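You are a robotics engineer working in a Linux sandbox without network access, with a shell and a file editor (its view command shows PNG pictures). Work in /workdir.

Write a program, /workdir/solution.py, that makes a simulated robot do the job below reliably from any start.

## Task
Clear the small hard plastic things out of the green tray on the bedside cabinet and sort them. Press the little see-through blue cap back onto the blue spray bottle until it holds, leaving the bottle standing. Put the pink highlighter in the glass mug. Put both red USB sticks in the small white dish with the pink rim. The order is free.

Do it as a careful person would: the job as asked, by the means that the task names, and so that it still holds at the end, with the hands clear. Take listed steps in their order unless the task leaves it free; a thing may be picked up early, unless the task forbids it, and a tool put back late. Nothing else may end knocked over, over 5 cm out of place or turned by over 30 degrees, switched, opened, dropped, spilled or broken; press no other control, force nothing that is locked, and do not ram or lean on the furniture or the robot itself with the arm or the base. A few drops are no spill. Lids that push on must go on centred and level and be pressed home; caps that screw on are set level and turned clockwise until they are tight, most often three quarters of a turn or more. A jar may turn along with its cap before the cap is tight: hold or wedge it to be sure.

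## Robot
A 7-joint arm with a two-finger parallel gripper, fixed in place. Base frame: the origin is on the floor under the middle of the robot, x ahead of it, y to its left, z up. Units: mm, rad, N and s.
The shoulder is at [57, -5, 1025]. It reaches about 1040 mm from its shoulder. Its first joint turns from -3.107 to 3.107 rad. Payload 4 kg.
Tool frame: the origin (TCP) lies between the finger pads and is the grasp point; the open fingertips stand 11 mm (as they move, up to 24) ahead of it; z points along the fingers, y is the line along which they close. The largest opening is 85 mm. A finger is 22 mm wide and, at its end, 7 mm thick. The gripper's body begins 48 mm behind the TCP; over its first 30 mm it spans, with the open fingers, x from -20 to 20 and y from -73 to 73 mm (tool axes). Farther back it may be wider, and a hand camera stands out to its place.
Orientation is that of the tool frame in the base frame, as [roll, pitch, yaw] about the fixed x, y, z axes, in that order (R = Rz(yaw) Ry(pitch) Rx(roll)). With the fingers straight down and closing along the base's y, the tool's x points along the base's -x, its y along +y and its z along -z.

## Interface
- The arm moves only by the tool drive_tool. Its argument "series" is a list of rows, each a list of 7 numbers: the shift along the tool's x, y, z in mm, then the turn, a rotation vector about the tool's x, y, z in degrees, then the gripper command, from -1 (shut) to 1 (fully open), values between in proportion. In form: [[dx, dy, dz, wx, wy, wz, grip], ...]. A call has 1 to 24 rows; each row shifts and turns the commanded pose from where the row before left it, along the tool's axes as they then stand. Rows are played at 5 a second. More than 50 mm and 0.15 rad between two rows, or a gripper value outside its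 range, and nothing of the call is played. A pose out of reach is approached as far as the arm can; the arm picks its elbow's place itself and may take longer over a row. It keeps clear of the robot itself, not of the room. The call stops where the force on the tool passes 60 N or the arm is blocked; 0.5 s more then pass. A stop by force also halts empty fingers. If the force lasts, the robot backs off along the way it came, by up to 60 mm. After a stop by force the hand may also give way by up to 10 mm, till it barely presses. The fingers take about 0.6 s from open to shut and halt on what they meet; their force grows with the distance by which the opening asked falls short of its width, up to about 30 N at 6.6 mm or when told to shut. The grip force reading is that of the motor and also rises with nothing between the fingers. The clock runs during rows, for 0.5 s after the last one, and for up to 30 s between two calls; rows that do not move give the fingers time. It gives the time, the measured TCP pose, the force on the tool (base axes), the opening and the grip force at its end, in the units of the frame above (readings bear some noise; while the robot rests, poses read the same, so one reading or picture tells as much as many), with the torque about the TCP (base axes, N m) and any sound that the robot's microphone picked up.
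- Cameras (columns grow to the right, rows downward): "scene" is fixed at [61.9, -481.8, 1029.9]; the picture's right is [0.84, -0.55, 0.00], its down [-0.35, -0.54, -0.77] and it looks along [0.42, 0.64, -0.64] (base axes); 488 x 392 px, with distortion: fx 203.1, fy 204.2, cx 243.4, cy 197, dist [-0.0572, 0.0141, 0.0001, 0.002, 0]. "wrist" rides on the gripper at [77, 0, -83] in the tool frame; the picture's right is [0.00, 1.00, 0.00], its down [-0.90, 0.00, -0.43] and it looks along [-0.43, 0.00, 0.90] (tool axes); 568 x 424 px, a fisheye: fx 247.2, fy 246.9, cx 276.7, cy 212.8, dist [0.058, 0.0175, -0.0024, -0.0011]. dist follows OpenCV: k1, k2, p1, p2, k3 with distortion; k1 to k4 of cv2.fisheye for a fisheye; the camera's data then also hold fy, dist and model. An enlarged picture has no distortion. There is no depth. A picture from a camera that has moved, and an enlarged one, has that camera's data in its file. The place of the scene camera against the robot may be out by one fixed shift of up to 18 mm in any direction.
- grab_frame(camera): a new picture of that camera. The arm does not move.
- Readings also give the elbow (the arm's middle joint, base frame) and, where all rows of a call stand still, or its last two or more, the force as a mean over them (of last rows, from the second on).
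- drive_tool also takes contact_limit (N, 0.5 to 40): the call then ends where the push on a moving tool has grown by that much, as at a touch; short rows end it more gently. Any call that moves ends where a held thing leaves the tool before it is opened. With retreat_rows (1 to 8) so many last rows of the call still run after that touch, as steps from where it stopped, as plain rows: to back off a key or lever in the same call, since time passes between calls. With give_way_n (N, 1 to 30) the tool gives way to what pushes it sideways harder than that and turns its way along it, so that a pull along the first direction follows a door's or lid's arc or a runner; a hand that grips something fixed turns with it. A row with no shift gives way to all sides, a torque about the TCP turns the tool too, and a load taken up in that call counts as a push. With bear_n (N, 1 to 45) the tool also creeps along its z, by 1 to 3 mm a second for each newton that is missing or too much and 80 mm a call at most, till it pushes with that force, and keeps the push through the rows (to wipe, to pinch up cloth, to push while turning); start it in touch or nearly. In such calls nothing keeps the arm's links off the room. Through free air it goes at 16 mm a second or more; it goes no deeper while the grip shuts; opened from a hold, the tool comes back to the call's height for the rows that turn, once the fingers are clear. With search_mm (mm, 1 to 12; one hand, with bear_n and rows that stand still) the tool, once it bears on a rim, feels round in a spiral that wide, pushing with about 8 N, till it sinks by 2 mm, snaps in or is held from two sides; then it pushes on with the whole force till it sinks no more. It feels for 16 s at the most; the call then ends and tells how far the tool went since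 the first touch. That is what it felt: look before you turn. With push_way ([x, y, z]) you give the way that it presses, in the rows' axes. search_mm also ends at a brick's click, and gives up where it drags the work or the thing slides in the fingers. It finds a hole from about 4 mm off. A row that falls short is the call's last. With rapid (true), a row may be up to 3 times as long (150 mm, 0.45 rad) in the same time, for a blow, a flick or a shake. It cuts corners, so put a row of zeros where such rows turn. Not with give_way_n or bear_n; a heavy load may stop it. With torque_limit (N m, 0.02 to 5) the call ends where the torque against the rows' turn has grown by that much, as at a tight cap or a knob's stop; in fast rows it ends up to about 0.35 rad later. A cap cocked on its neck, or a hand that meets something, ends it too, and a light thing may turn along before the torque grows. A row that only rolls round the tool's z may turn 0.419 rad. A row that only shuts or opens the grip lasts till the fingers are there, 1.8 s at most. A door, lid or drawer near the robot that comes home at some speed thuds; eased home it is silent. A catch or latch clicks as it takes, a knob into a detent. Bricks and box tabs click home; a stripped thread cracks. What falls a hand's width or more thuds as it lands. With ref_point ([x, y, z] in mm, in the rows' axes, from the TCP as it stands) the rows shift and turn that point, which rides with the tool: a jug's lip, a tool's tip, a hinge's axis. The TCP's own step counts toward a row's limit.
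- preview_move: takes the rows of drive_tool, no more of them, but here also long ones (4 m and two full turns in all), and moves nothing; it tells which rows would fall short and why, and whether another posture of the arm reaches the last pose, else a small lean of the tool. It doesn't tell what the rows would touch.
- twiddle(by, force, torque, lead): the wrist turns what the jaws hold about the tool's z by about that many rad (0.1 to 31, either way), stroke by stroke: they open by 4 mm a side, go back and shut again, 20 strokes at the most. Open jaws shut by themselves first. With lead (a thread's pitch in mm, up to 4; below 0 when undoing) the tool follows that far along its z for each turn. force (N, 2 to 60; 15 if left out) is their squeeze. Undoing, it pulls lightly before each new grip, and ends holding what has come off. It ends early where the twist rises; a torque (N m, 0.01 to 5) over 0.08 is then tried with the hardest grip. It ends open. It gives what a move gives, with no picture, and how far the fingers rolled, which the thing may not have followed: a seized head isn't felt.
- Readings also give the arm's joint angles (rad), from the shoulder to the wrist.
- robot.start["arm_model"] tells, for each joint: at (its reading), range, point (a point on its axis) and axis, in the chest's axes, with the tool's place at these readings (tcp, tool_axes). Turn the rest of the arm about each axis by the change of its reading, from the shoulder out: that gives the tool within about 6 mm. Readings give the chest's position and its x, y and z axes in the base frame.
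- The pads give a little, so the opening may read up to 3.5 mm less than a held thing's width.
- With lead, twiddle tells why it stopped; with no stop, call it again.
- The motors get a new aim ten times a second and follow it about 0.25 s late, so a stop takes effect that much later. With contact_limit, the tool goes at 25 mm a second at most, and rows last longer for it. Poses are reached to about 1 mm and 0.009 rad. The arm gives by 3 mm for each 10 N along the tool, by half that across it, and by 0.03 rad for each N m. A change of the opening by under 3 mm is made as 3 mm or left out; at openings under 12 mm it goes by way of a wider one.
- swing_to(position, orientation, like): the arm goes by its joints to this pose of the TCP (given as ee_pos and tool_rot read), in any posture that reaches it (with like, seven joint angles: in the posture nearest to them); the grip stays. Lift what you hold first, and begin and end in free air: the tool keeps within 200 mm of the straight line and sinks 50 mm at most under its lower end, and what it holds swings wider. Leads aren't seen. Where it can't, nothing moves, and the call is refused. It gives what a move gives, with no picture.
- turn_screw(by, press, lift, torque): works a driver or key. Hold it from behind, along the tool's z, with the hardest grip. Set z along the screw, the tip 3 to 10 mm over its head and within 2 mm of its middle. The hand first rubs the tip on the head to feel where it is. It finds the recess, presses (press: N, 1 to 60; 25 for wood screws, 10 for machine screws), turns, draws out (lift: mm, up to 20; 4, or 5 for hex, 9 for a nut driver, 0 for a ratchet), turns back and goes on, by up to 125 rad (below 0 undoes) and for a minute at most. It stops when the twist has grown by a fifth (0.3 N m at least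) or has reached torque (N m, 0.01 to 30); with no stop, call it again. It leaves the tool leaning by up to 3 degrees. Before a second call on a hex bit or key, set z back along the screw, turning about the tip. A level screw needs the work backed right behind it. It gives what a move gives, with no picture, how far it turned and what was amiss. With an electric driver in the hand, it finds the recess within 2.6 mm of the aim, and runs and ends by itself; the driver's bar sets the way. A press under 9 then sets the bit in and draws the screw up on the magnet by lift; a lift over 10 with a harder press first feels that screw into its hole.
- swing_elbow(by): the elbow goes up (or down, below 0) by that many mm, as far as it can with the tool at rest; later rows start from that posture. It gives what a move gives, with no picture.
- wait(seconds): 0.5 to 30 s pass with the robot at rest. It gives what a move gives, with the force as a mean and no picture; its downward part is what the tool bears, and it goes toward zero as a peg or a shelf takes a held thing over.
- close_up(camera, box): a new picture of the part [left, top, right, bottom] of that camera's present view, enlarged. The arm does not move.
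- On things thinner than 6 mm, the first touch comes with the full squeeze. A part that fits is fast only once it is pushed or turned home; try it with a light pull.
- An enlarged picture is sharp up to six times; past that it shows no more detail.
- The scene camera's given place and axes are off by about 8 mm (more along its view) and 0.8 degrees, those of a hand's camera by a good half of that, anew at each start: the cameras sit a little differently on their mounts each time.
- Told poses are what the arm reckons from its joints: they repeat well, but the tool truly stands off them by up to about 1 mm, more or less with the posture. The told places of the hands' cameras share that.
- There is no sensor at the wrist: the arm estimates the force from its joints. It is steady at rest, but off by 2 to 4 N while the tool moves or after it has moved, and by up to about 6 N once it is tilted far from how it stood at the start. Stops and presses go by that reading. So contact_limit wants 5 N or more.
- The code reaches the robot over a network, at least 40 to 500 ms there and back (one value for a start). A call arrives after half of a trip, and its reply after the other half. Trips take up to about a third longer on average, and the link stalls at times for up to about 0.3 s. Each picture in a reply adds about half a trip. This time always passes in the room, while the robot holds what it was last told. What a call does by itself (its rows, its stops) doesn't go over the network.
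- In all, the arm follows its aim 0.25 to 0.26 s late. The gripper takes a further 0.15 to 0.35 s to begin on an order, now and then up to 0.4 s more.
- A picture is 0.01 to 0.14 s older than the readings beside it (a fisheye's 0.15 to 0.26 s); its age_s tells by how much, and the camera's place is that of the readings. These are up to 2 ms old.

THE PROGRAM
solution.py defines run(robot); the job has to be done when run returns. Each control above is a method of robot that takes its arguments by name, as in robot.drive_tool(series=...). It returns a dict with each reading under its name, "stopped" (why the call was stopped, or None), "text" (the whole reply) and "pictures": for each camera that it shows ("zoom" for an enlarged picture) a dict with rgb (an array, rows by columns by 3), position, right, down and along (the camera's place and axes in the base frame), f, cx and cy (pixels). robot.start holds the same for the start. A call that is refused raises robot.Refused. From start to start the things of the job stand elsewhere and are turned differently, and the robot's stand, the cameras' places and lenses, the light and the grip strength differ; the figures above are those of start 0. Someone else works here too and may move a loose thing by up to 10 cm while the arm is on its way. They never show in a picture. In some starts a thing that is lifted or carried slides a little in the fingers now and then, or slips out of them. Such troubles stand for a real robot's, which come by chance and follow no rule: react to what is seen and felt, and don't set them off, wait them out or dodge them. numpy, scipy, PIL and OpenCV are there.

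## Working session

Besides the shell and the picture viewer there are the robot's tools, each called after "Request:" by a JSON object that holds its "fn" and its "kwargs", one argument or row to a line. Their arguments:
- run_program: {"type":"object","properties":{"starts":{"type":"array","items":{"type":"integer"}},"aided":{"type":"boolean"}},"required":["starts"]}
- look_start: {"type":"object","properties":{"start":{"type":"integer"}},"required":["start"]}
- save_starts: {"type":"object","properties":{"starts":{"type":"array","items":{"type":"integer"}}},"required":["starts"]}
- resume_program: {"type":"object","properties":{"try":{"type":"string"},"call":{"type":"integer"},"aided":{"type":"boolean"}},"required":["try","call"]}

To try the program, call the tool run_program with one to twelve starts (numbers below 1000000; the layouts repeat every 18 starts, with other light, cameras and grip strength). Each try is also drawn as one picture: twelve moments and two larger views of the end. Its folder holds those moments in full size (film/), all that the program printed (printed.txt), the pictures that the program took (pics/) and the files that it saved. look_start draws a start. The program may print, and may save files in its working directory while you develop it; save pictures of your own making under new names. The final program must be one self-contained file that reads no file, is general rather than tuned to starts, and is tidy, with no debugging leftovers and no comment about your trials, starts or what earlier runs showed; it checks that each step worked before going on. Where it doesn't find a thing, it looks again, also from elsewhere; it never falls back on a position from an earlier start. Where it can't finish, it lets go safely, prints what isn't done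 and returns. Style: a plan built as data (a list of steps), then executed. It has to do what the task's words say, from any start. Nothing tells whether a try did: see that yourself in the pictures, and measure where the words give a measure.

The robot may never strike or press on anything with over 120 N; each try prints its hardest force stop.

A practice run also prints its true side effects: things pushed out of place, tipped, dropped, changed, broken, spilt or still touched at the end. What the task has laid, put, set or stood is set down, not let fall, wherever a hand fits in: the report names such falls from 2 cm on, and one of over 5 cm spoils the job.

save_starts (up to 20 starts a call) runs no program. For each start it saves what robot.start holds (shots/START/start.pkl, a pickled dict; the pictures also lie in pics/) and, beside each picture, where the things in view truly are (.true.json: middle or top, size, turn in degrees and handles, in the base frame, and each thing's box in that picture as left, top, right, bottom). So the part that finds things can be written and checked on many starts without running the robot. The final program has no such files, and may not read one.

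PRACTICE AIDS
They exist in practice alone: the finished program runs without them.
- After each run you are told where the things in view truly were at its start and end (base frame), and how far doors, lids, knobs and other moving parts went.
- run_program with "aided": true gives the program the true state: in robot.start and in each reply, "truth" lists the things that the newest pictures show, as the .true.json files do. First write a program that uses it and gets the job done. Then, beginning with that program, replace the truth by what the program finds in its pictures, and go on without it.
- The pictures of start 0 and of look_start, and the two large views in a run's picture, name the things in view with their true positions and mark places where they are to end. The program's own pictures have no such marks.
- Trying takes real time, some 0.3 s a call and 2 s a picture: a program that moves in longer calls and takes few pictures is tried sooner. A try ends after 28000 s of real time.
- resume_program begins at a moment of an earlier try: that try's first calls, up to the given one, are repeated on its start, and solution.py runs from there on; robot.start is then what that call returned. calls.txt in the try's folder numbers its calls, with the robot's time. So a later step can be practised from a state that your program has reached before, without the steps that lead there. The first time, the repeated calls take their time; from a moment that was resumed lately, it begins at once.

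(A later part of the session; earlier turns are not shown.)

Request:
{"fn": "run_program", "kwargs": {
  "starts": [6,17,12,1,10,11],
  "aided": true
}}

```text
start 6: the program ran to its end; ended at 368 s after 212 calls; force stops 0; side effects: none; picture: runs/014_start6/film.png
truly, at the start (base frame, mm): blue spray bottle middle [724.0, 207.0, 555.0], turned -131.0 degrees; highlighter middle [697.0, -131.0, 484.0], turned -45.0 degrees; glass mug middle [762.0, 141.0, 516.0], turned -135.0 degrees; usb stick middle [693.0, -169.0, 480.0], turned -45.0 degrees; trinket dish middle [500.0, 56.0, 484.0], turned -143.0 degrees; usb stick middle [720.0, -114.0, 480.0], turned -45.0 degrees; blue spray button middle [724.0, 207.0, 650.0], slid to -0.0 (shut 0.0, open 5.0); lotion pump middle [673.0, 250.0, 613.0], slid to -0.0 (shut 0.0, open 6.0); bedside wide usb plug middle [648.0, 162.0, 486.0], turned -155.0 degrees; bedside charger middle [629.0, 203.0, 485.0], turned -155.0 degrees; lotion pump bottle middle [674.0, 250.0, 537.0], turned -115.0 degrees; bedside charging cable middle [717.0, 19.0, 474.0]; bedside socket switch middle [515.0, 422.0, 1046.0], turned to 5.0 degrees (shut -5.0, open 5.0)
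truly, at the end (base frame, mm): blue spray bottle middle [725.0, 208.0, 555.0], turned -132.0 degrees; highlighter middle [789.0, 156.0, 536.0], turned -153.0 degrees; glass mug middle [762.0, 141.0, 516.0], turned -135.0 degrees; usb stick middle [492.0, 51.0, 484.0], turned -40.0 degrees; trinket dish middle [499.0, 61.0, 484.0], turned -146.0 degrees; usb stick middle [510.0, 67.0, 484.0], turned -55.0 degrees; hair tie middle [857.0, 18.0, 532.0]; wipes lid middle [878.0, -1.0, 528.0], turned to -0.0 degrees (shut 0.0, open 150.0); clipper lever middle [807.0, -19.0, 480.0], turned to -0.0 degrees (shut 0.0, open 40.0); bedside charging cable middle [717.0, 19.0, 474.0]; nail clipper middle [808.0, -19.0, 476.0], turned -42.0 degrees; bedside phone plug middle [786.0, -97.0, 475.0], turned 45.0 degrees; wet wipes pack middle [879.0, 0.0, 499.0], turned -43.0 degrees; small tray middle [715.0, -148.0, 484.0], turned -45.0 degrees; lotion pump middle [673.0, 250.0, 613.0], slid to -0.0 (shut 0.0, open 6.0); bedside wide usb plug middle [648.0, 162.0, 486.0], turned -155.0 degrees
truly, parts that move: blue spray button slides from 0 (shut) to 5 (open) mm: -0 at the start, -0 to -0 on the way, -0 at the end; lotion pump slides from 0 (shut) to 6 (open) mm: -0 at the start, -0 to -0 on the way, -0 at the end; bedside socket switch turns from -5 (shut) to 5 (open) degrees: 5 at the start, 5 to 5 on the way, 5 at the end; clipper lever turns from 0 (shut) to 40 (open) degrees: -0 at the start, -0 to -0 on the way, -0 at the end; wipes lid turns from 0 (shut) to 150 (open) degrees: -0 at the start, -0 to -0 on the way, -0 at the end; upper inner bedside drawer slides from 0 (shut) to 226 (open) mm: 0 at the start, 0 to 0 on the way, 0 at the end
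Setback: the fingers did not close on the USB stick.
Setback: there is no room for the hand at the USB stick.
Setback: there is no room for the hand at the USB stick.
Setback: there is no room for the hand at the USB stick.
Setback: there is no room for the hand at the USB stick.
All done.

start 17: the program ran to its end; ended at 337 s after 154 calls; force stops 0; side effects: none; picture: runs/014_start17/film.png
truly, at the start (base frame, mm): blue spray bottle middle [674.0, 245.0, 555.0], turned 55.0 degrees; highlighter middle [661.0, -95.0, 484.0], turned -45.0 degrees; glass mug middle [735.0, 168.0, 516.0], turned -44.0 degrees; usb stick middle [658.0, -134.0, 480.0], turned -45.0 degrees; trinket dish middle [472.0, 94.0, 484.0], turned -7.0 degrees; usb stick middle [685.0, -79.0, 480.0], turned -45.0 degrees; blue spray button middle [674.0, 245.0, 650.0], slid to -0.0 (shut 0.0, open 5.0); lotion pump middle [638.0, 286.0, 613.0], slid to -0.0 (shut 0.0, open 6.0); lotion pump bottle middle [638.0, 285.0, 537.0], turned -115.0 degrees; bedside charger middle [593.0, 239.0, 485.0], turned -155.0 degrees; bedside wide usb plug middle [612.0, 198.0, 486.0], turned -155.0 degrees; bedside socket switch middle [479.0, 458.0, 1046.0], turned to 5.0 degrees (shut -5.0, open 5.0); bedside charging cable middle [682.0, 55.0, 474.0]
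truly, at the end (base frame, mm): blue spray bottle middle [675.0, 245.0, 555.0], turned 55.0 degrees; highlighter middle [732.0, 189.0, 536.0], turned -137.0 degrees; glass mug middle [735.0, 168.0, 516.0], turned -44.0 degrees; usb stick middle [461.0, 81.0, 487.0], turned -47.0 degrees; trinket dish middle [471.0, 94.0, 484.0], turned -6.0 degrees; usb stick middle [480.0, 102.0, 484.0], turned -44.0 degrees; spray cap middle [675.0, 245.0, 649.0], turned -28.0 degrees; blue spray button middle [675.0, 245.0, 650.0], slid to -0.0 (shut 0.0, open 5.0); lotion pump middle [638.0, 286.0, 613.0], slid to -0.0 (shut 0.0, open 6.0); lotion pump bottle middle [638.0, 285.0, 537.0], turned -115.0 degrees; bedside charger middle [593.0, 239.0, 485.0], turned -155.0 degrees; bedside wide usb plug middle [612.0, 198.0, 486.0], turned -155.0 degrees; hair tie crimp middle [808.0, 67.0, 532.0], turned -44.0 degrees; bedside charging cable middle [682.0, 55.0, 474.0]; hair tie middle [822.0, 53.0, 532.0]; wipes lid middle [843.0, 34.0, 528.0], turned to -0.0 degrees (shut 0.0, open 150.0)
truly, parts that move: blue spray button slides from 0 (shut) to 5 (open) mm: -0 at the start, -0 to -0 on the way, -0 at the end; lotion pump slides from 0 (shut) to 6 (open) mm: -0 at the start, -0 to -0 on the way, -0 at the end; bedside socket switch turns from -5 (shut) to 5 (open) degrees: 5 at the start, 5 to 5 on the way, 5 at the end; clipper lever turns from 0 (shut) to 40 (open) degrees: -0 at the start, -0 to -0 on the way, -0 at the end; wipes lid turns from 0 (shut) to 150 (open) degrees: -0 at the start, -0 to -0 on the way, -0 at the end; upper inner bedside drawer slides from 0 (shut) to 226 (open) mm: 0 at the start, 0 to 0 on the way, 0 at the end
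All done.

start 12: the program ran to its end; ended at 328 s after 177 calls; force stops 0; side effects: none; picture: runs/014_start12/film.png
truly, at the start (base frame, mm): blue spray bottle middle [639.0, 280.0, 555.0], turned 55.0 degrees; highlighter middle [626.0, -60.0, 484.0], turned -45.0 degrees; glass mug middle [692.0, 211.0, 516.0], turned 45.0 degrees; usb stick middle [622.0, -99.0, 480.0], turned -45.0 degrees; trinket dish middle [463.0, 98.0, 484.0], turned -55.0 degrees; usb stick middle [649.0, -44.0, 480.0], turned -45.0 degrees; blue spray button middle [639.0, 280.0, 650.0], slid to -0.0 (shut 0.0, open 5.0); lotion pump middle [602.0, 321.0, 613.0], slid to -0.0 (shut 0.0, open 6.0); bedside socket switch middle [444.0, 493.0, 1046.0], turned to 5.0 degrees (shut -5.0, open 5.0); lotion pump bottle middle [603.0, 321.0, 537.0], turned -115.0 degrees; bedside charger middle [558.0, 274.0, 485.0], turned -155.0 degrees; bedside wide usb plug middle [577.0, 233.0, 486.0], turned -155.0 degrees
truly, at the end (base frame, mm): blue spray bottle middle [640.0, 281.0, 555.0], turned 55.0 degrees; highlighter middle [689.0, 209.0, 536.0], turned -136.0 degrees; glass mug middle [692.0, 211.0, 516.0], turned 45.0 degrees; usb stick middle [453.0, 85.0, 487.0], turned -48.0 degrees; trinket dish middle [463.0, 98.0, 484.0], turned -56.0 degrees; usb stick middle [472.0, 106.0, 484.0], turned -49.0 degrees; spray cap middle [640.0, 281.0, 649.0], turned -20.0 degrees; blue spray button middle [640.0, 281.0, 650.0], slid to -0.0 (shut 0.0, open 5.0); lotion pump middle [602.0, 321.0, 613.0], slid to -0.0 (shut 0.0, open 6.0); lotion pump bottle middle [603.0, 321.0, 537.0], turned -115.0 degrees; bedside charger middle [558.0, 274.0, 485.0],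 turned -155.0 degrees; bedside wide usb plug middle [577.0, 233.0, 486.0], turned -155.0 degrees; hair tie crimp middle [772.0, 102.0, 532.0], turned -44.0 degrees; bedside charging cable middle [647.0, 90.0, 474.0]; hair tie middle [786.0, 89.0, 532.0]; wipes lid middle [808.0, 70.0, 528.0], turned to -0.0 degrees (shut 0.0, open 150.0)
truly, parts that move: blue spray button slides from 0 (shut) to 5 (open) mm: -0 at the start, -0 to -0 on the way, -0 at the end; lotion pump slides from 0 (shut) to 6 (open) mm: -0 at the start, -0 to -0 on the way, -0 at the end; bedside socket switch turns from -5 (shut) to 5 (open) degrees: 5 at the start, 5 to 5 on the way, 5 at the end; clipper lever turns from 0 (shut) to 40 (open) degrees: -0 at the start, -0 to -0 on the way, -0 at the end; wipes lid turns from 0 (shut) to 150 (open) degrees: -0 at the start, -0 to -0 on the way, -0 at the end; upper inner bedside drawer slides from 0 (shut) to 226 (open) mm: 0 at the start, 0 to 0 on the way, 0 at the end
All done.

start 1: the program ran to its end; ended at 330 s after 168 calls; force stops 0; side effects: none; picture: runs/014_start1/film.png
truly, at the start (base frame, mm): blue spray bottle middle [710.0, 210.0, 555.0], turned 55.0 degrees; highlighter middle [697.0, -131.0, 484.0], turned -45.0 degrees; glass mug middle [763.0, 141.0, 516.0], turned 45.0 degrees; usb stick middle [693.0, -169.0, 480.0], turned -45.0 degrees; trinket dish middle [529.0, -10.0, 484.0], turned -138.0 degrees; usb stick middle [720.0, -114.0, 480.0], turned -45.0 degrees; blue spray button middle [710.0, 210.0, 650.0], slid to -0.0 (shut 0.0, open 5.0); lotion pump middle [673.0, 250.0, 613.0], slid to -0.0 (shut 0.0, open 6.0); bedside wide usb plug middle [648.0, 162.0, 486.0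], turned -155.0 degrees; bedside charger middle [629.0, 203.0, 485.0], turned -155.0 degrees; lotion pump bottle middle [674.0, 250.0, 537.0], turned -115.0 degrees; bedside charging cable middle [717.0, 19.0, 474.0]
truly, at the end (base frame, mm): blue spray bottle middle [711.0, 210.0, 555.0], turned 55.0 degrees; highlighter middle [761.0, 138.0, 537.0], turned -135.0 degrees; glass mug middle [763.0, 141.0, 516.0], turned 45.0 degrees; usb stick middle [520.0, -17.0, 484.0], turned -45.0 degrees; trinket dish middle [527.0, -8.0, 484.0], turned -137.0 degrees; usb stick middle [543.0, -1.0, 487.0], turned -56.0 degrees; spray cap middle [711.0, 210.0, 649.0], turned -18.0 degrees; blue spray button middle [711.0, 210.0, 650.0], slid to -0.0 (shut 0.0, open 5.0); lotion pump middle [673.0, 250.0, 613.0], slid to -0.0 (shut 0.0, open 6.0); lotion pump bottle middle [674.0, 250.0, 537.0], turned -115.0 degrees; bedside charger middle [629.0, 203.0, 485.0], turned -155.0 degrees; bedside wide usb plug middle [648.0, 162.0, 486.0], turned -155.0 degrees; hair tie crimp middle [843.0, 31.0, 532.0], turned -44.0 degrees; bedside charging cable middle [717.0, 19.0, 474.0]; hair tie middle [857.0, 18.0, 532.0]; wipes lid middle [878.0, -1.0, 528.0], turned to -0.0 degrees (shut 0.0, open 150.0)
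truly, parts that move: blue spray button slides from 0 (shut) to 5 (open) mm: -0 at the start, -0 to -0 on the way, -0 at the end; lotion pump slides from 0 (shut) to 6 (open) mm: -0 at the start, -0 to -0 on the way, -0 at the end; clipper lever turns from 0 (shut) to 40 (open) degrees: -0 at the start, -0 to -0 on the way, -0 at the end; wipes lid turns from 0 (shut) to 150 (open) degrees: -0 at the start, -0 to -0 on the way, -0 at the end; upper inner bedside drawer slides from 0 (shut) to 226 (open) mm: 0 at the start, 0 to 0 on the way, 0 at the end
All done.

start 10: the program ran to its end; ended at 269 s after 149 calls; force stops 0; side effects: none; picture: runs/014_start10/film.png
truly, at the start (base frame, mm): blue spray bottle middle [639.0, 210.0, 555.0], turned 55.0 degrees; highlighter middle [626.0, -131.0, 484.0], turned -45.0 degrees; glass mug middle [685.0, 120.0, 516.0], turned 135.0 degrees; usb stick middle [622.0, -169.0, 480.0], turned -45.0 degrees; trinket dish middle [465.0, 14.0, 484.0], turned 32.0 degrees; usb stick middle [649.0, -114.0, 480.0], turned -45.0 degrees; small tray middle [644.0, -148.0, 484.0], turned -45.0 degrees; spray cap middle [682.0, -187.0, 489.0], turned -45.0 degrees
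truly, at the end (base frame, mm): blue spray bottle middle [639.0, 210.0, 555.0], turned 55.0 degrees; highlighter middle [711.0, 114.0, 537.0], turned -143.0 degrees; glass mug middle [685.0, 119.0, 516.0], turned 135.0 degrees; usb stick middle [455.0, 3.0, 486.0], turned -45.0 degrees; trinket dish middle [463.0, 14.0, 484.0], turned 32.0 degrees; usb stick middle [473.0, 22.0, 484.0], turned -46.0 degrees; spray cap middle [639.0, 210.0, 649.0], turned -30.0 degrees; blue spray button middle [639.0, 210.0, 650.0], slid to -0.0 (shut 0.0, open 5.0); lotion pump middle [602.0, 250.0, 613.0], slid to -0.0 (shut 0.0, open 6.0); lotion pump bottle middle [603.0, 250.0, 537.0], turned -115.0 degrees; bedside charger middle [558.0, 203.0, 485.0], turned -155.0 degrees; bedside wide usb plug middle [577.0, 162.0, 486.0], turned -155.0 degrees; hair tie crimp middle [772.0, 31.0, 532.0], turned -44.0 degrees; bedside charging cable middle [647.0, 19.0, 474.0]; hair tie middle [786.0, 18.0, 532.0]; wipes lid middle [808.0, -1.0, 528.0], turned to -0.0 degrees (shut 0.0, open 150.0)
truly, parts that move: blue spray button slides from 0 (shut) to 5 (open) mm: -0 at the start, -0 to -0 on the way, -0 at the end; lotion pump slides from 0 (shut) to 6 (open) mm: -0 at the start, -0 to -0 on the way, -0 at the end; bedside socket switch turns from -5 (shut) to 5 (open) degrees: 5 at the start, 5 to 5 on the way, 5 at the end; clipper lever turns from 0 (shut) to 40 (open) degrees: -0 at the start, -0 to -0 on the way, -0 at the end; wipes lid turns from 0 (shut) to 150 (open) degrees: -0 at the start, -0 to -0 on the way, -0 at the end; upper inner bedside drawer slides from 0 (shut) to 226 (open) mm: 0 at the start, 0 to 0 on the way, 0 at the end; lower inner bedside drawer slides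 from 0 (shut) to 226 (open) mm: 0 at the start, 0 to 0 on the way, 0 at the end
All done.

start 11: the program ran to its end; ended at 246 s after 155 calls; force stops 0; side effects: none; picture: runs/014_start11/film.png
truly, at the start (base frame, mm): blue spray bottle middle [710.0, 280.0, 555.0], turned 55.0 degrees; highlighter middle [697.0, -60.0, 484.0], turned -45.0 degrees; glass mug middle [763.0, 211.0, 516.0], turned 45.0 degrees; usb stick middle [693.0, -99.0, 480.0], turned -45.0 degrees; trinket dish middle [544.0, 49.0, 484.0], turned 45.0 degrees; usb stick middle [720.0, -44.0, 480.0], turned -45.0 degrees; spray cap middle [753.0, -117.0, 489.0], turned -45.0 degrees; small tray middle [714.0, -78.0, 484.0], turned -45.0 degrees; bedside phone plug middle [786.0, -27.0, 475.0], turned 45.0 degrees
truly, at the end (base frame, mm): blue spray bottle middle [710.0, 280.0, 555.0], turned 55.0 degrees; highlighter middle [761.0, 208.0, 536.0], turned -135.0 degrees; glass mug middle [763.0, 211.0, 516.0], turned 45.0 degrees; usb stick middle [553.0, 58.0, 485.0], turned -45.0 degrees; trinket dish middle [542.0, 51.0, 484.0], turned 47.0 degrees; usb stick middle [539.0, 46.0, 484.0], turned -43.0 degrees; spray cap middle [710.0, 280.0, 649.0], turned -45.0 degrees; blue spray button middle [710.0, 280.0, 650.0], slid to -0.0 (shut 0.0, open 5.0); lotion pump middle [673.0, 321.0, 613.0], slid to -0.0 (shut 0.0, open 6.0); lotion pump bottle middle [674.0, 320.0, 537.0], turned -115.0 degrees; bedside charger middle [629.0, 274.0, 485.0], turned -155.0 degrees; bedside wide usb plug middle [648.0, 233.0, 486.0], turned -155.0 degrees; hair tie crimp middle [843.0, 102.0, 532.0], turned -44.0 degrees; bedside charging cable middle [717.0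, 90.0, 474.0]; hair tie middle [857.0, 88.0, 532.0]; wipes lid middle [878.0, 69.0, 528.0], turned to -0.0 degrees (shut 0.0, open 150.0)
truly, parts that move: blue spray button slides from 0 (shut) to 5 (open) mm: -0 at the start, -0 to -0 on the way, -0 at the end; lotion pump slides from 0 (shut) to 6 (open) mm: -0 at the start, -0 to -0 on the way, -0 at the end; clipper lever turns from 0 (shut) to 40 (open) degrees: -0 at the start, -0 to -0 on the way, -0 at the end; wipes lid turns from 0 (shut) to 150 (open) degrees: -0 at the start, -0 to -0 on the way, -0 at the end; upper inner bedside drawer slides from 0 (shut) to 226 (open) mm: 0 at the start, 0 to 0 on the way, 0 at the end
All done.
```

```bash
cd /workdir; cut -c1-215 runs/014_start6/notes.txt | head -60; for s in 17 12 1 10 11; do echo == $s; grep -E "bear_n|inspect spray|hold cap|SETBACK|None$" runs/014_start$s/notes.txt | cut -c1-170; done
```

```text
[6] mount True [-0.1  6.2 -7.3]
[18] read top 472.9 False 0 spra[-2.8 -2.7  1.4] dish[-1.3 -1.6  0.9] mug[-4.3 -2.1  0.9] tray[-1.8  0.8  1.4] USB [-1.8 -1.8  1.2] USB [-1.  -1.4  1.2] high[ 2.9 -5.9  1.5] cap[-1.4 -0.5  0.9]
[18] choose highlighter [ 660.9 -101.1  507.6] yaw -46 tilt 35 open 25 gap 3.8
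[24] inspect highlighter (array([ 696.5, -131.3,  484.1]), array([-0.5, -0.3,  0.1]), 'yaw -45.0', [0.01, -0.0, 1.0], ['0.92', '0.97'])
[24] choose highlighter [657.1 -95.9 506. ] yaw -45 tilt 35 open 31 gap 4.8
[30] hold highlighter [30.4  0.9 48.2] slant 56.1 [-0.3 -0.8  0.1] 16.1
[30] choose mug [769.8 149.4 595.2] yaw 226 tilt -41 open 30 gap 9.8
[35] inspect mug (array([772.4, 152.5, 474.4]), array([-3.4, -2.3,  2.4]), 'yaw 0.0', [-0.0, -0.0, 1.0], ['0.68', '0.76'])
[36] hold highlighter [30.2  0.3 48.6] slant 56.1 [-0.8  0.5 -0.8] 16.1
[36] choose mug [770.1 149.2 596.8] yaw 226 tilt -41 open 30 gap 9.4
[39]     drive_tool {'contact_limit': 5} stopped in row 4: the force on the tool chang [] [770.4 149.2 593.8] [-0.1  0.  -0.3] 16.1
[46] read top 472.9 True 0 spra[-2.6 -2.   1.4] dish[-1.8 -1.6  0.9] mug[-4.4 -2.1  0.9] tray[-2.1  0.9  1.4] USB [-1.5 -1.3  1.2] USB [-1.3 -1.8  1.2] cap[-1.6 -0.6  0.9]
[46] choose USB stick [ 707.8 -104.7  504.3] yaw -45 tilt 12 open 31 gap 8.8
[52] inspect USB stick (array([ 714.5, -109.4,  480.3]), array([-0.5, -0.4,  0. ]), 'yaw -45.0', [-0.04, -0.11, 0.99], ['0.92', '0.99'])
[52] choose USB stick [ 713.1 -108.   503.3] yaw -45 tilt 12 open 31 gap 7.2
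[65] read top 472.9 True 0 spra[-2.7 -3.   1.4] dish[-1.6 -1.7  0.9] mug[-4.2 -2.   0.9] trayNone USB [-0.8 -0.8  1.2] USB [-1.3 -1.   1.2] capNone
[65] choose USB stick [ 681.  -160.4  504.3] yaw -45 tilt 12 open 31 gap 4.9
[71] inspect USB stick (array([ 687.7, -164.5,  479.7]), array([-0.4,  0.5, -0.4]), 'yaw -44.9', [-0.02, 0.0, 1.0], ['0.92', '0.99'])
[71] choose USB stick [ 686.2 -163.1  502.7] yaw -45 tilt 12 open 31 gap 6.3
[77] hold USB stick [-3.9  0.  23.4] slant 77.7 [-0.7  0.4 -0.8] 18.0
[77] choose dish [482.   49.4 509. ] yaw -45 tilt 12 open 25 gap 41.6
[81] inspect dish (array([498.6,  57. , 470.1]), array([-1.4,  1. , -1.9]), 'yaw 0.0', [0.0, -0.0, 1.0], ['0.79', '0.89'])
[82] hold USB stick [-4.   0.  23.6] slant 77.7 [-1.4  0.5 -1.3] 18.0
[82] choose dish [482.3  52.2 506.5] yaw -45 tilt 12 open 25 gap 39.1
[84]     drive_tool {'contact_limit': 5} stopped in row 7: the force on the tool chang [] [483.1  51.6 510.5] [ 0.7 -0.1  3.1] 18.0
[92] read top 472.9 True 1 spra[-2.8 -2.   1.4] dish[-2.6 -1.2  0.9] mug[-4.8 -1.9  0.9] tray[-1.3 -0.5  1.4] USB [-2.3 -1.7  1.2] USB [-1.4 -0.5  1.2] capNone
[92] choose USB stick [697.9 -77.4 506.6] yaw -40 tilt 12 open 25 gap -0.7
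[98] inspect USB stick (array([707.5, -79. , 480.3]), array([-0.1,  0.5, -0. ]), 'yaw -39.8', [-0.04, 0.06, 1.0], ['0.99', '0.99'])
[98] SETBACK in choose there is no room for the hand at the USB stick
[105] read top 472.9 True 1 spra[-2.5 -1.6  1.4] dish[-2.5 -1.5  0.9] mug[-4.  -1.5  0.9] trayNone USB [-2.1 -1.9  1.2] USB [-1.  -0.7  1.2] capNone
[105] choose USB stick [698.3 -77.7 506.6] yaw -40 tilt 12 open 25 gap -0.6
[111] inspect USB stick (array([707.7, -79.2, 480.3]), array([0.1, 0.4, 0.2]), 'yaw -39.9', [-0.01, -0.08, 1.0], ['0.99', '0.99'])
[111] SETBACK in choose there is no room for the hand at the USB stick
[118] read top 472.9 True 1 spra[-2.5 -1.7  1.4] dish[-2.4 -1.6  0.9] mug[-4.5 -1.5  0.9] trayNone USB [-1.  -0.8  1.2] USB [-2.  -2.   1.2] capNone
[118] choose USB stick [698.3 -77.8 506.6] yaw -40 tilt 12 open 25 gap -0.6
[124] inspect USB stick (array([707.6, -79.2, 480. ]), array([-0. ,  0.3, -0.4]), 'yaw -39.9', [-0.06, -0.08, 0.99], ['0.99', '0.99'])
[124] SETBACK in choose there is no room for the hand at the USB stick
[131] read top 472.9 True 1 spra[-2.5 -1.8  1.4] dish[-2.3 -1.7  0.9] mug[-4.2 -1.5  0.9] trayNone USB [-1.9 -2.   1.2] USB [-1.  -0.7  1.2] capNone
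[131] choose USB stick [698.3 -77.7 506.6] yaw -40 tilt 12 open 25 gap -0.6
[138] inspect USB stick (array([707.4, -79.1, 479.5]), array([-0.3,  0.5, -1.1]), 'yaw -39.9', [-0.08, -0.07, 0.99], ['0.99', '0.99'])
[138] SETBACK in choose there is no room for the hand at the USB stick
[145] read top 472.9 True 1 spra[-2.8 -2.4  1.4] dish[-2.2 -1.6  0.9] mug[-4.6 -1.6  0.9] trayNone USB [-2.  -1.9  1.2] USB [-1.1 -0.5  1.2] capNone
[145] choose cap [ 745.8 -190.8  508.7] yaw 211 tilt -15 open 44 gap 6.0
[150] inspect cap (array([ 751.6, -186.7,  475.8]), array([-1.4,  0.3, -0.2]), 'yaw -0.0', [-0.0, 0.0, 1.0], ['0.91', '0.90'])
[150] choose cap [ 746.2 -189.9  507.6] yaw 211 tilt -15 open 44 gap 6.0
[156] hold cap [ 1.5 -0.  32.3] slant 15.2 [-0.7  0.5 -0.4] 23.1
[156] choose spray bottle [716.3 199.6 667.5] yaw 226 tilt -15 open 40 gap 23.1
[160] inspect spray bottle (array([722.4, 206.6, 472. ]), array([-1.6, -0.4,  0.5]), 'yaw -0.0', [-0.0, -0.0, 1.0], ['0.90', '0.93'])
[161] hold cap [ 1.5 -0.  32.3] slant 15.1 [-0.8  0.6 -0.5] 23.1
[161] choose spray bottle [717.5 201.6 666.6] yaw 226 tilt -15 open 40 gap 20.8
[167]     drive_tool {'contact_limit': 9} stopped in row 11: the force on the tool chan ['heard: snap'] [719.  201.7 666.6] [-0.8  0.9 -0.3] 23.1
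[175] read top 472.9 True 1 spra[-2.5 -1.   1.4] dish[-2.3 -1.5  0.9] mug[-4.5 -1.5  0.9] tray[-2.2  0.7  1.4] USB [-1.  -0.6  1.2] USB [-2.  -1.9  1.2]
[175] choose spray bottle [722.5 207.  669.9] yaw 226 tilt -15 open 85 gap 16.8
[179] inspect spray bottle (array([723.7, 207.5, 472. ]), array([-1.3, -0.5,  0.5]), 'yaw -0.0', [0.0, -0.0, 1.0], ['0.79', '0.73'])
[179] cap on bottle True []
[179] choose USB stick [698.3 -77.5 506.6] yaw -40 tilt 12 open 25 gap -0.7
[185] inspect USB stick (array([707.8, -79.1, 480.9]), array([0.2, 0.4, 0.9]), 'yaw -39.8', [-0.0, 0.07, 1.0], ['0.99', '0.99'])
[185] choose USB stick [691.9 -69.9 506.8] yaw -40 tilt 22 open 25 gap -1.4
[189] inspect USB stick (array([707.6, -79.3, 479.9]), array([ 0. ,  0.4, -0.8]), 'yaw -38.8', [-0.1, 0.08, 0.99], ['0.79', '0.99'])
[189] choose USB stick [691.6 -70.4 506.7] yaw -39 tilt 22 open 25 gap -1.0
== 17
[120] hold cap [ 3.7  0.  31. ] slant 14.9 [ 0.1 -0.1  0.5] 22.8
[124] inspect spray bottle (array([674.5, 245.5, 471.6]), array([0.5, 0.5, 0.1]), 'yaw 0.0', [0.0, -0.0, 1.0], ['0.88', '0.91'])
[125] hold cap [ 2.4  0.  29. ] slant 11.4 [ 0.2 -0.5 -0.2] 23.2
[135]     drive_tool {'bear_n': 12} None [] [674.9 244.3 668.2] [-2.7 -0.6 12.7] 23.2
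[154] inspect spray bottle (array([674.5, 245. , 472.2]), array([-0.5,  0. ,  0.7]), 'yaw -0.0', [0.0, -0.0, 1.0], ['0.85', '0.72'])
== 12
[114] hold cap [ 2.6  0.1 32.7] slant 14.8 [ 0.5 -0.6  0.1] 23.5
[119] inspect spray bottle (array([639.4, 279.7, 473.1]), array([ 0.4, -0.3,  1.6]), 'yaw -0.0', [0.0, -0.0, 1.0], ['0.94', '0.90'])
[120] hold cap [ 2.4  0.  32.2] slant 12.6 [ 0.8 -0.6  0.9] 23.3
[130]     drive_tool {'bear_n': 12} None ['heard: snap'] [640.4 278.9 668.2] [-2.8 -1.2 12.2] 23.3
[143] inspect spray bottle None
[151] inspect spray bottle None
[160] inspect spray bottle None
[169] inspect spray bottle None
[177] inspect spray bottle (array([640.1, 280. , 472.8]), array([ 0.1, -1. ,  1.3]), 'yaw -0.0', [0.0, -0.0, 1.0], ['0.80', '0.78'])
== 1
[111] hold cap [ 2.2 -0.1 31.3] slant 14.6 [0.3 0.9 0.7] 23.6
[116] inspect spray bottle (array([709.8, 211. , 472.6]), array([-0.2,  1. ,  1.1]), 'yaw -0.0', [0.0, -0.0, 1.0], ['0.89', '0.92'])
[117] hold cap [ 1.6 -0.  31.3] slant 11.1 [-0.6  0.5 -0.1] 23.2
[122]     drive_tool {'bear_n': 12} None [] [710.3 209.4 670.8] [-1.1 -0.4 11.9] 23.2
[128]     drive_tool {'bear_n': 12} None [] [711.  209.4 670.9] [-1.1  0.7 11.8] 23.2
[135]     drive_tool {'bear_n': 12} None [] [712.5 209.4 671.2] [-1.1  0.5 11.4] 23.2
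[142]     drive_tool {'bear_n': 12} None [] [708.9 208.5 670.5] [-0.3 -0.3 11.8] 23.2
[149]     drive_tool {'bear_n': 12} None [] [710.  209.4 670.4] [-1.   0.6 12.2] 23.2
[155]     drive_tool {'bear_n': 12} None ['heard: snap'] [710.7 208.7 667.4] [-1.4  1.2 11.4] 23.2
[168] inspect spray bottle (array([711.1, 211.6, 472. ]), array([0.1, 1.6, 0.5]), 'yaw -0.0', [0.0, -0.0, 1.0], ['0.82', '0.79'])
== 10
[120] hold cap [ 2.7  0.  32.5] slant 14.7 [-0.   0.3  0.1] 23.2
[125] inspect spray bottle (array([638.8, 209.7, 472.9]), array([-0.2, -0.3,  1.4]), 'yaw -0.0', [0.0, -0.0, 1.0], ['0.89', '0.93'])
[126] hold cap [ 2.7  0.  32.5] slant 14.6 [-0.  -0.4  0. ] 23.2
[136]     drive_tool {'bear_n': 12} None ['heard: snap'] [636.5 206.6 667.7] [-1.4  0.1 10.8] 23.2
[149] inspect spray bottle (array([638.8, 209.5, 473.3]), array([-0.2, -0.5,  1.8]), 'yaw -0.0', [0.0, -0.0, 1.0], ['0.82', '0.73'])
== 11
[111] hold cap [ 3.3  0.  31.5] slant 14.8 [-0.4 -0.9 -0.2] 23.5
[115] inspect spray bottle (array([709.9, 280.1, 473.4]), array([-0.1,  0.1,  1.9]), 'yaw 0.0', [0.0, -0.0, 1.0], ['0.87', '0.92'])
[116] hold cap [ 3.2 -0.  31.6] slant 14.7 [-0.1 -0.3 -0.1] 23.5
[126]     drive_tool {'bear_n': 12} None [] [709.6 277.6 670.6] [-3.  -0.1 12. ] 23.5
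[134]     drive_tool {'bear_n': 12} None ['heard: snap'] [710.2 278.7 667.6] [-1.5 -2.3 11.9] 23.5
[147] inspect spray bottle None
[155] inspect spray bottle (array([711.2, 280.7, 472.3]), array([1.2, 0.7, 0.8]), 'yaw -0.0', [0.0, -0.0, 1.0], ['0.78', '0.69'])
```

```bash
cd /workdir; wc -l src/*.py; cat src/a_geometry.py src/b_models.py src/c_vision.py
```

```text
   93 src/a_geometry.py
   37 src/b_models.py
  160 src/c_vision.py
  215 src/d_things.py
  131 src/e_scene.py
  119 src/f_arm.py
  186 src/g_worker.py
  241 src/h_skills.py
 1182 total
"""Clear the tray: cap onto the spray bottle, highlighter into the mug, USB sticks into the dish.

Things are found by colour in the wrist camera and measured by fitting their outlines. The camera's
mount and colour cast are first measured on the gripper itself. Lengths are in mm, angles in degrees.
"""
from collections import namedtuple
from itertools import product

import cv2
import numpy as np
from scipy.ndimage import gaussian_filter, gaussian_filter1d, map_coordinates
from scipy.spatial.transform import Rotation

X, Y, Z = np.eye(3)


class Setback(Exception):
    """A step did not work out; it may be tried again."""


# ---------------------------------------------------------------- geometry

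class Pose:
    """A rigid placement. `a @ b` chains two poses, `a @ points` places points."""

    def __init__(self, position=(0, 0, 0), axes=np.eye(3)):
        self.p, self.R = np.array(position, float), np.array(axes, float)

    def __matmul__(self, other):
        if isinstance(other, Pose):
            return Pose(self @ other.p, self.R @ other.R)
        return np.asarray(other) @ self.R.T + self.p

    def __add__(self, shift):
        return Pose(self.p + shift, self.R)

    def inverse(self):
        return Pose(-self.R.T @ self.p, self.R.T)

    def toward(self, other, share):
        return Pose(self.p + share * (other.p - self.p), self.R @ turn(share * self.turn_to(other)))

    def turn_to(self, other):
        return Rotation.from_matrix(self.R.T @ other.R).as_rotvec(degrees=True)


def turn(degrees):
    return Rotation.from_rotvec(degrees, degrees=True).as_matrix()


def norm(vector):
    return np.linalg.norm(vector, axis=-1)


def unit(vector):
    return vector / np.maximum(norm(vector), 1e-9)[..., None]


def heading(vector):
    return np.degrees(np.arctan2(vector[1], vector[0]))


def level(bearing):
    return turn(bearing * Z) @ X


def wrapped(angle):
    return (angle + 180) % 360 - 180


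def flat(vector):
    return vector * (X + Y)


def downward(yaw, tilt):
    """Tool axes: fingers down, camera on the side `yaw`, fingers swung toward that side by `tilt`."""
    return turn(yaw * Z) @ np.diag([1.0, -1.0, -1.0]) @ turn(tilt * Y)


def arc(radius, height, start=0, end=360, count=72):
    angles = np.radians(np.linspace(start, end, count))
    return np.column_stack([radius * np.cos(angles), radius * np.sin(angles), np.full(count, height)])


def lathe(*profile):
    """Points on a round body about z, from its (radius, height) pairs."""
    return np.vstack([arc(radius, height) for radius, height in profile])


def box(low, high):
    return np.array(list(product(*zip(low, high))), float)


# ---------------------------------------------------------------- the hand

CAMERA = Pose((77, 0, -83.3), turn(-25.49 * Y) @ turn(90 * Z))


def mirrored(*edges):
    """Straight edges (start, end, darker side) of one half of the gripper, and those of the other."""
    return [(np.linspace(start, end, 12) * half, np.array(dark) * half)
            for start, end, dark in edges for half in ((1, 1, 1), (1, -1, 1))]


OPEN_EDGES = mirrored(((11, 49.24, -23.5), (11, 49.24, -7.5), Y),        # the pad's light side face
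                      ((11, 44.15, -23.5), (11, 44.15, 4.5), -Y),
                      ((11, 44.9, -26.59), (11, 48.4, -26.59), -Z),
                      ((-11, 42.66, -23.5), (-11, 42.66, 4.5), Y),       # its far edge and its tip
                      ((-5, 42.66, 10.94), (5, 42.66, 10.94), Y),
                      ((9.78, 6.7, -48.48), (9.78, 14, -48.48), -Z),     # the palm and its notch
                      ((9.78, 1, -50.34), (9.78, 4.8, -49.31), -Z))
SHUT_EDGES = mirrored(((11, 5.67, -10.5), (11, 5.67, 9.5), Y),
                      ((11, 1.5, -13.59), (11, 4.8, -13.59), -Z))

TIP = 24.3          # how far the fingertips stand ahead of the TCP when they grip
FULLY_OPEN = 85


def hand_balls(opening):
    """The fingers, palm, camera and wrist as balls (x, y, z, radius) in the tool frame."""
    half = opening / 2
    finger = [(x, half + 3.4, z, 3.5) for x in (-7.5, 0, 7.5) for z in (TIP - 3.5, 14, 7, 0, -8)]
    finger += [(x, half + 9.5, z, 4.5) for x in (-3.5, 3.5) for z in (10, 3, -5, -13)]
    finger += [(0, half + 14, -24, 13), (0, half + 31, -36, 13), (8, half + 12, -42, 13),
               (-8, half + 12, -42, 13), (0, 50, -65, 22), (0, 20, -68, 22)]
    trunk = [(77, 0, -92, 24), (50, 0, -110, 26), (0, 0, -100, 40)]
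    trunk += [(0, 0, z, 48) for z in range(-310, -130, 40)]
    return np.vstack([finger, np.array(finger) * (1, -1, 1, 1), trunk])


# ---------------------------------------------------------------- pictures

HUES = {"red": (1, -1, 0), "blue": (-1, 0, 1), "yellow": (1, 0, -1), "violet": (0, -1, 1),
        "lilac": (1, -2, 1), "green": (-1, 2, -1)}


class View:
    """One enlarged wrist picture, white-balanced, with the poses of the tool and of the camera."""

    def __init__(self, picture, tool=Pose(), mount=CAMERA, white=(1, 1, 1)):
        self.tool, self.camera = tool, tool @ mount
        self.focal, self.centre = picture["f"], np.array([picture["cx"], picture["cy"]])
        self.rgb = picture["rgb"].astype(np.float32) / np.float32(white)
        self.maps = {}

    def local(self, points):
        return (points - self.camera.p) @ self.camera.R

    def project(self, points):
        local = self.local(points)
        return local[..., :2] / np.maximum(local[..., 2:], 1) * self.focal + self.centre

    def covers(self, points, margin=0):
        """Which pixels the hull of these points covers."""
        mask = np.zeros(self.rgb.shape[:2], np.uint8)
        hull = cv2.convexHull(np.clip(self.project(points), -5000, 5000).astype(np.int32))
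        cv2.fillConvexPoly(mask, hull, 1)
        return cv2.dilate(mask, np.ones((2 * margin + 1,) * 2, np.uint8)) > 0

    def ray(self, pixel):
        return unit(self.camera.R @ np.append((pixel - self.centre) / self.focal, 1))

    def shows(self, pixels, border=3):
        return np.all((pixels > border) & (pixels < np.array(self.rgb.shape[1::-1]) - 1 - border), axis=-1)

    def map(self, hue):
        """How strongly each pixel has a hue, whatever its brightness; "light" is the brightness."""
        if hue not in self.maps:
            rgb = cv2.GaussianBlur(self.rgb, (0, 0), 0.8)
            light = rgb.mean(axis=2)
            self.maps[hue] = light / 255 if hue == "light" else rgb @ np.float32(HUES[hue]) / (light + 6)
        return self.maps[hue]

    def sample(self, hue, pixels, outside=np.nan):
        return map_coordinates(self.map(hue), [pixels[..., 1], pixels[..., 0]], order=1, cval=outside)

    def edges(self, hue, pixels, normals, reach):
        """Along each normal, the offset at which the hue falls most steeply, and by how much it falls."""
        steps = np.arange(-reach - 3, reach + 3.01, 0.5)
        lines = pixels[:, None] + normals[:, None] * steps[:, None]
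        across = (normals[:, ::-1] * [1, -1])[:, None]
        profile = np.mean([self.sample(hue, lines + k * across) for k in (-2, -1, 0, 1, 2)], axis=0)
        fall = np.nan_to_num(-10 * gaussian_filter1d(profile, 1.6, axis=1, order=1))[:, 5:-5]
        best = np.clip(fall.argmax(axis=1), 1, fall.shape[1] - 2)
        before, peak, after = (fall[np.arange(len(best)), best + k] for k in (-1, 0, 1))
        offset = steps[5:-5][best] + 0.25 * (before - after) / np.minimum(before - 2 * peak + after, -1e-9)
        return np.clip(offset, -reach, reach), np.where((peak >= before) & (peak >= after), peak, 0)


def silhouette(*parts, count=70):
    """An outline function for a body made of convex parts, each given as points.

    An outline function gives points on the body and, in the picture, their outward normals.
    """
    def outline(view, pose):
        shadows = [view.project(pose @ part).astype(np.float32) for part in parts]
        rims = [cv2.convexHull(shadow, returnPoints=False).ravel() for shadow in shadows]
        points, normals = [], []
        for part, shadow, rim in zip(parts, shadows, rims):
            sides = shadow[np.roll(rim, -1)] - shadow[rim]
            ends = np.cumsum(norm(sides))
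            marks = (np.arange(count) + 0.5) / count * ends[-1]
            side = np.searchsorted(ends, marks)
            share = (ends[side] - marks) / norm(sides)[side]
            spots = part[rim[side]] * share[:, None] + part[np.roll(rim, -1)[side]] * (1 - share[:, None])
            others = [s[r] for s, r in zip(shadows, rims) if s is not shadow]
            free = [all(cv2.pointPolygonTest(other, tuple(pixel), True) < -2 for other in others)
                    for pixel in view.project(pose @ spots)]
            points.append(spots[free])
            normals.append(unit(sides[side][free][:, ::-1] * [1, -1]))
        return np.vstack(points), np.vstack(normals)
    return outline


def curves(*lines):
    """An outline function for edges given as (points, direction in which the hue falls across them)."""
    points = np.vstack([line for line, _ in lines])
    tangents = np.vstack([unit(np.gradient(line, axis=0)) for line, _ in lines])
    falls = np.vstack([np.broadcast_to(fall, line.shape) for line, fall in lines])

    def outline(view, pose):
        pixels = view.project(pose @ points)
        normals = unit((view.project(pose @ (points + 0.1 * tangents)) - pixels)[:, ::-1] * [1, -1])
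        side = np.sum(normals * (view.project(pose @ (points + 0.1 * falls)) - pixels), axis=1)
        return points, normals * np.sign(side)[:, None]
    return outline


Fit = namedtuple("Fit", "pose support")


def fit(sights, hue, contrast, guess, slack, reaches, pivot=np.zeros(3)):
    """Move a body from `guess` till its outlines lie on edges of the hue.

    sights: (view, outline function) pairs. slack: how far the guess may be off, along and about the
    body's own axes through the pivot. reaches: how far edges are searched for in each round. The
    support of the result is the share of the outline that has an edge under it.
    """
    def placed(change):
        return guess @ Pose(pivot + change[:3], turn(change[3:])) @ Pose(-pivot)

    def misses(change):
        pose = placed(change)
        return np.concatenate([np.sum((view.project(pose @ points) - targets) * normals, axis=1) / scale
                               for view, points, targets, normals, scale in matches])

    change, stiffness = np.zeros(6), 0.5 / (np.square(slack) + 1e-8)
    for reach in reaches:
        pose, matches, total = placed(change), [], 1
        for view, outline in sights:
            points, normals = outline(view, pose)
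            pixels = view.project(pose @ points)
            scale = view.focal / max(view.local(pose @ points)[:, 2].mean(), 40)
            offsets, falls = view.edges(hue, pixels, normals, max(reach * scale, 2))
            good = falls > contrast
            matches.append((view, points[good], (pixels + normals * offsets[:, None])[good], normals[good], scale))
            total += max(view.shows(pixels).sum(), len(points) / 2)
        for _ in range(6):
            miss = misses(change)
            slope = np.column_stack([(misses(change + 0.01 * axis) - miss) / 0.01 for axis in np.eye(6)])
            weighted = slope.T * (3 / reach) / (1 + (4 * miss / reach) ** 2)
            change -= np.linalg.solve(weighted @ slope + np.diag(stiffness), weighted @ miss + stiffness * change)
    return Fit(placed(change), np.sum(abs(misses(change)) < reaches[-1] / 2) / total)


def measure_mount(opened, shut):
    """The camera's true pose on the hand, from the edges of the open and of the shut gripper."""
    sights = [(View(opened), curves(*OPEN_EDGES)), (View(shut), curves(*SHUT_EDGES))]
    shifts = np.array(list(product(range(-20, 21), repeat=3)))
    score = np.zeros(len(shifts))
    for view, outline in sights:
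        light = np.log(view.map("light") + 0.04)
        slopes = np.dstack([gaussian_filter(light, 2.5, order=order) for order in ((0, 1), (1, 0))])
        points, normals = outline(view, Pose())
        for point, normal in zip(points[::2], normals[::2]):
            column, row = np.clip(np.rint(view.project(point + shifts)).astype(int), 0, len(light) - 1).T
            score -= np.clip(slopes[row, column] @ normal, -0.05, 0.05)
    hand = fit(sights, "light", 0.01, Pose(shifts[score.argmax()]), (9, 9, 9, 2, 2, 2), (1.5, 1, 0.6, 0.4, 0.3))
    return Fit(hand.pose.inverse() @ CAMERA, hand.support)


def measure_white(shut, mount):
    """The colour cast of the camera and the light, from the neutral grey sides of the shut pads."""
    view = View(shut, mount=mount)
    spots = np.array(list(product([11], (-4, -3, -2, 2, 3, 4), range(-10, 17))))
    column, row = np.rint(view.project(spots)).astype(int).T
    grey = view.rgb[row, column].mean(axis=0)
    return grey / grey.mean()
```

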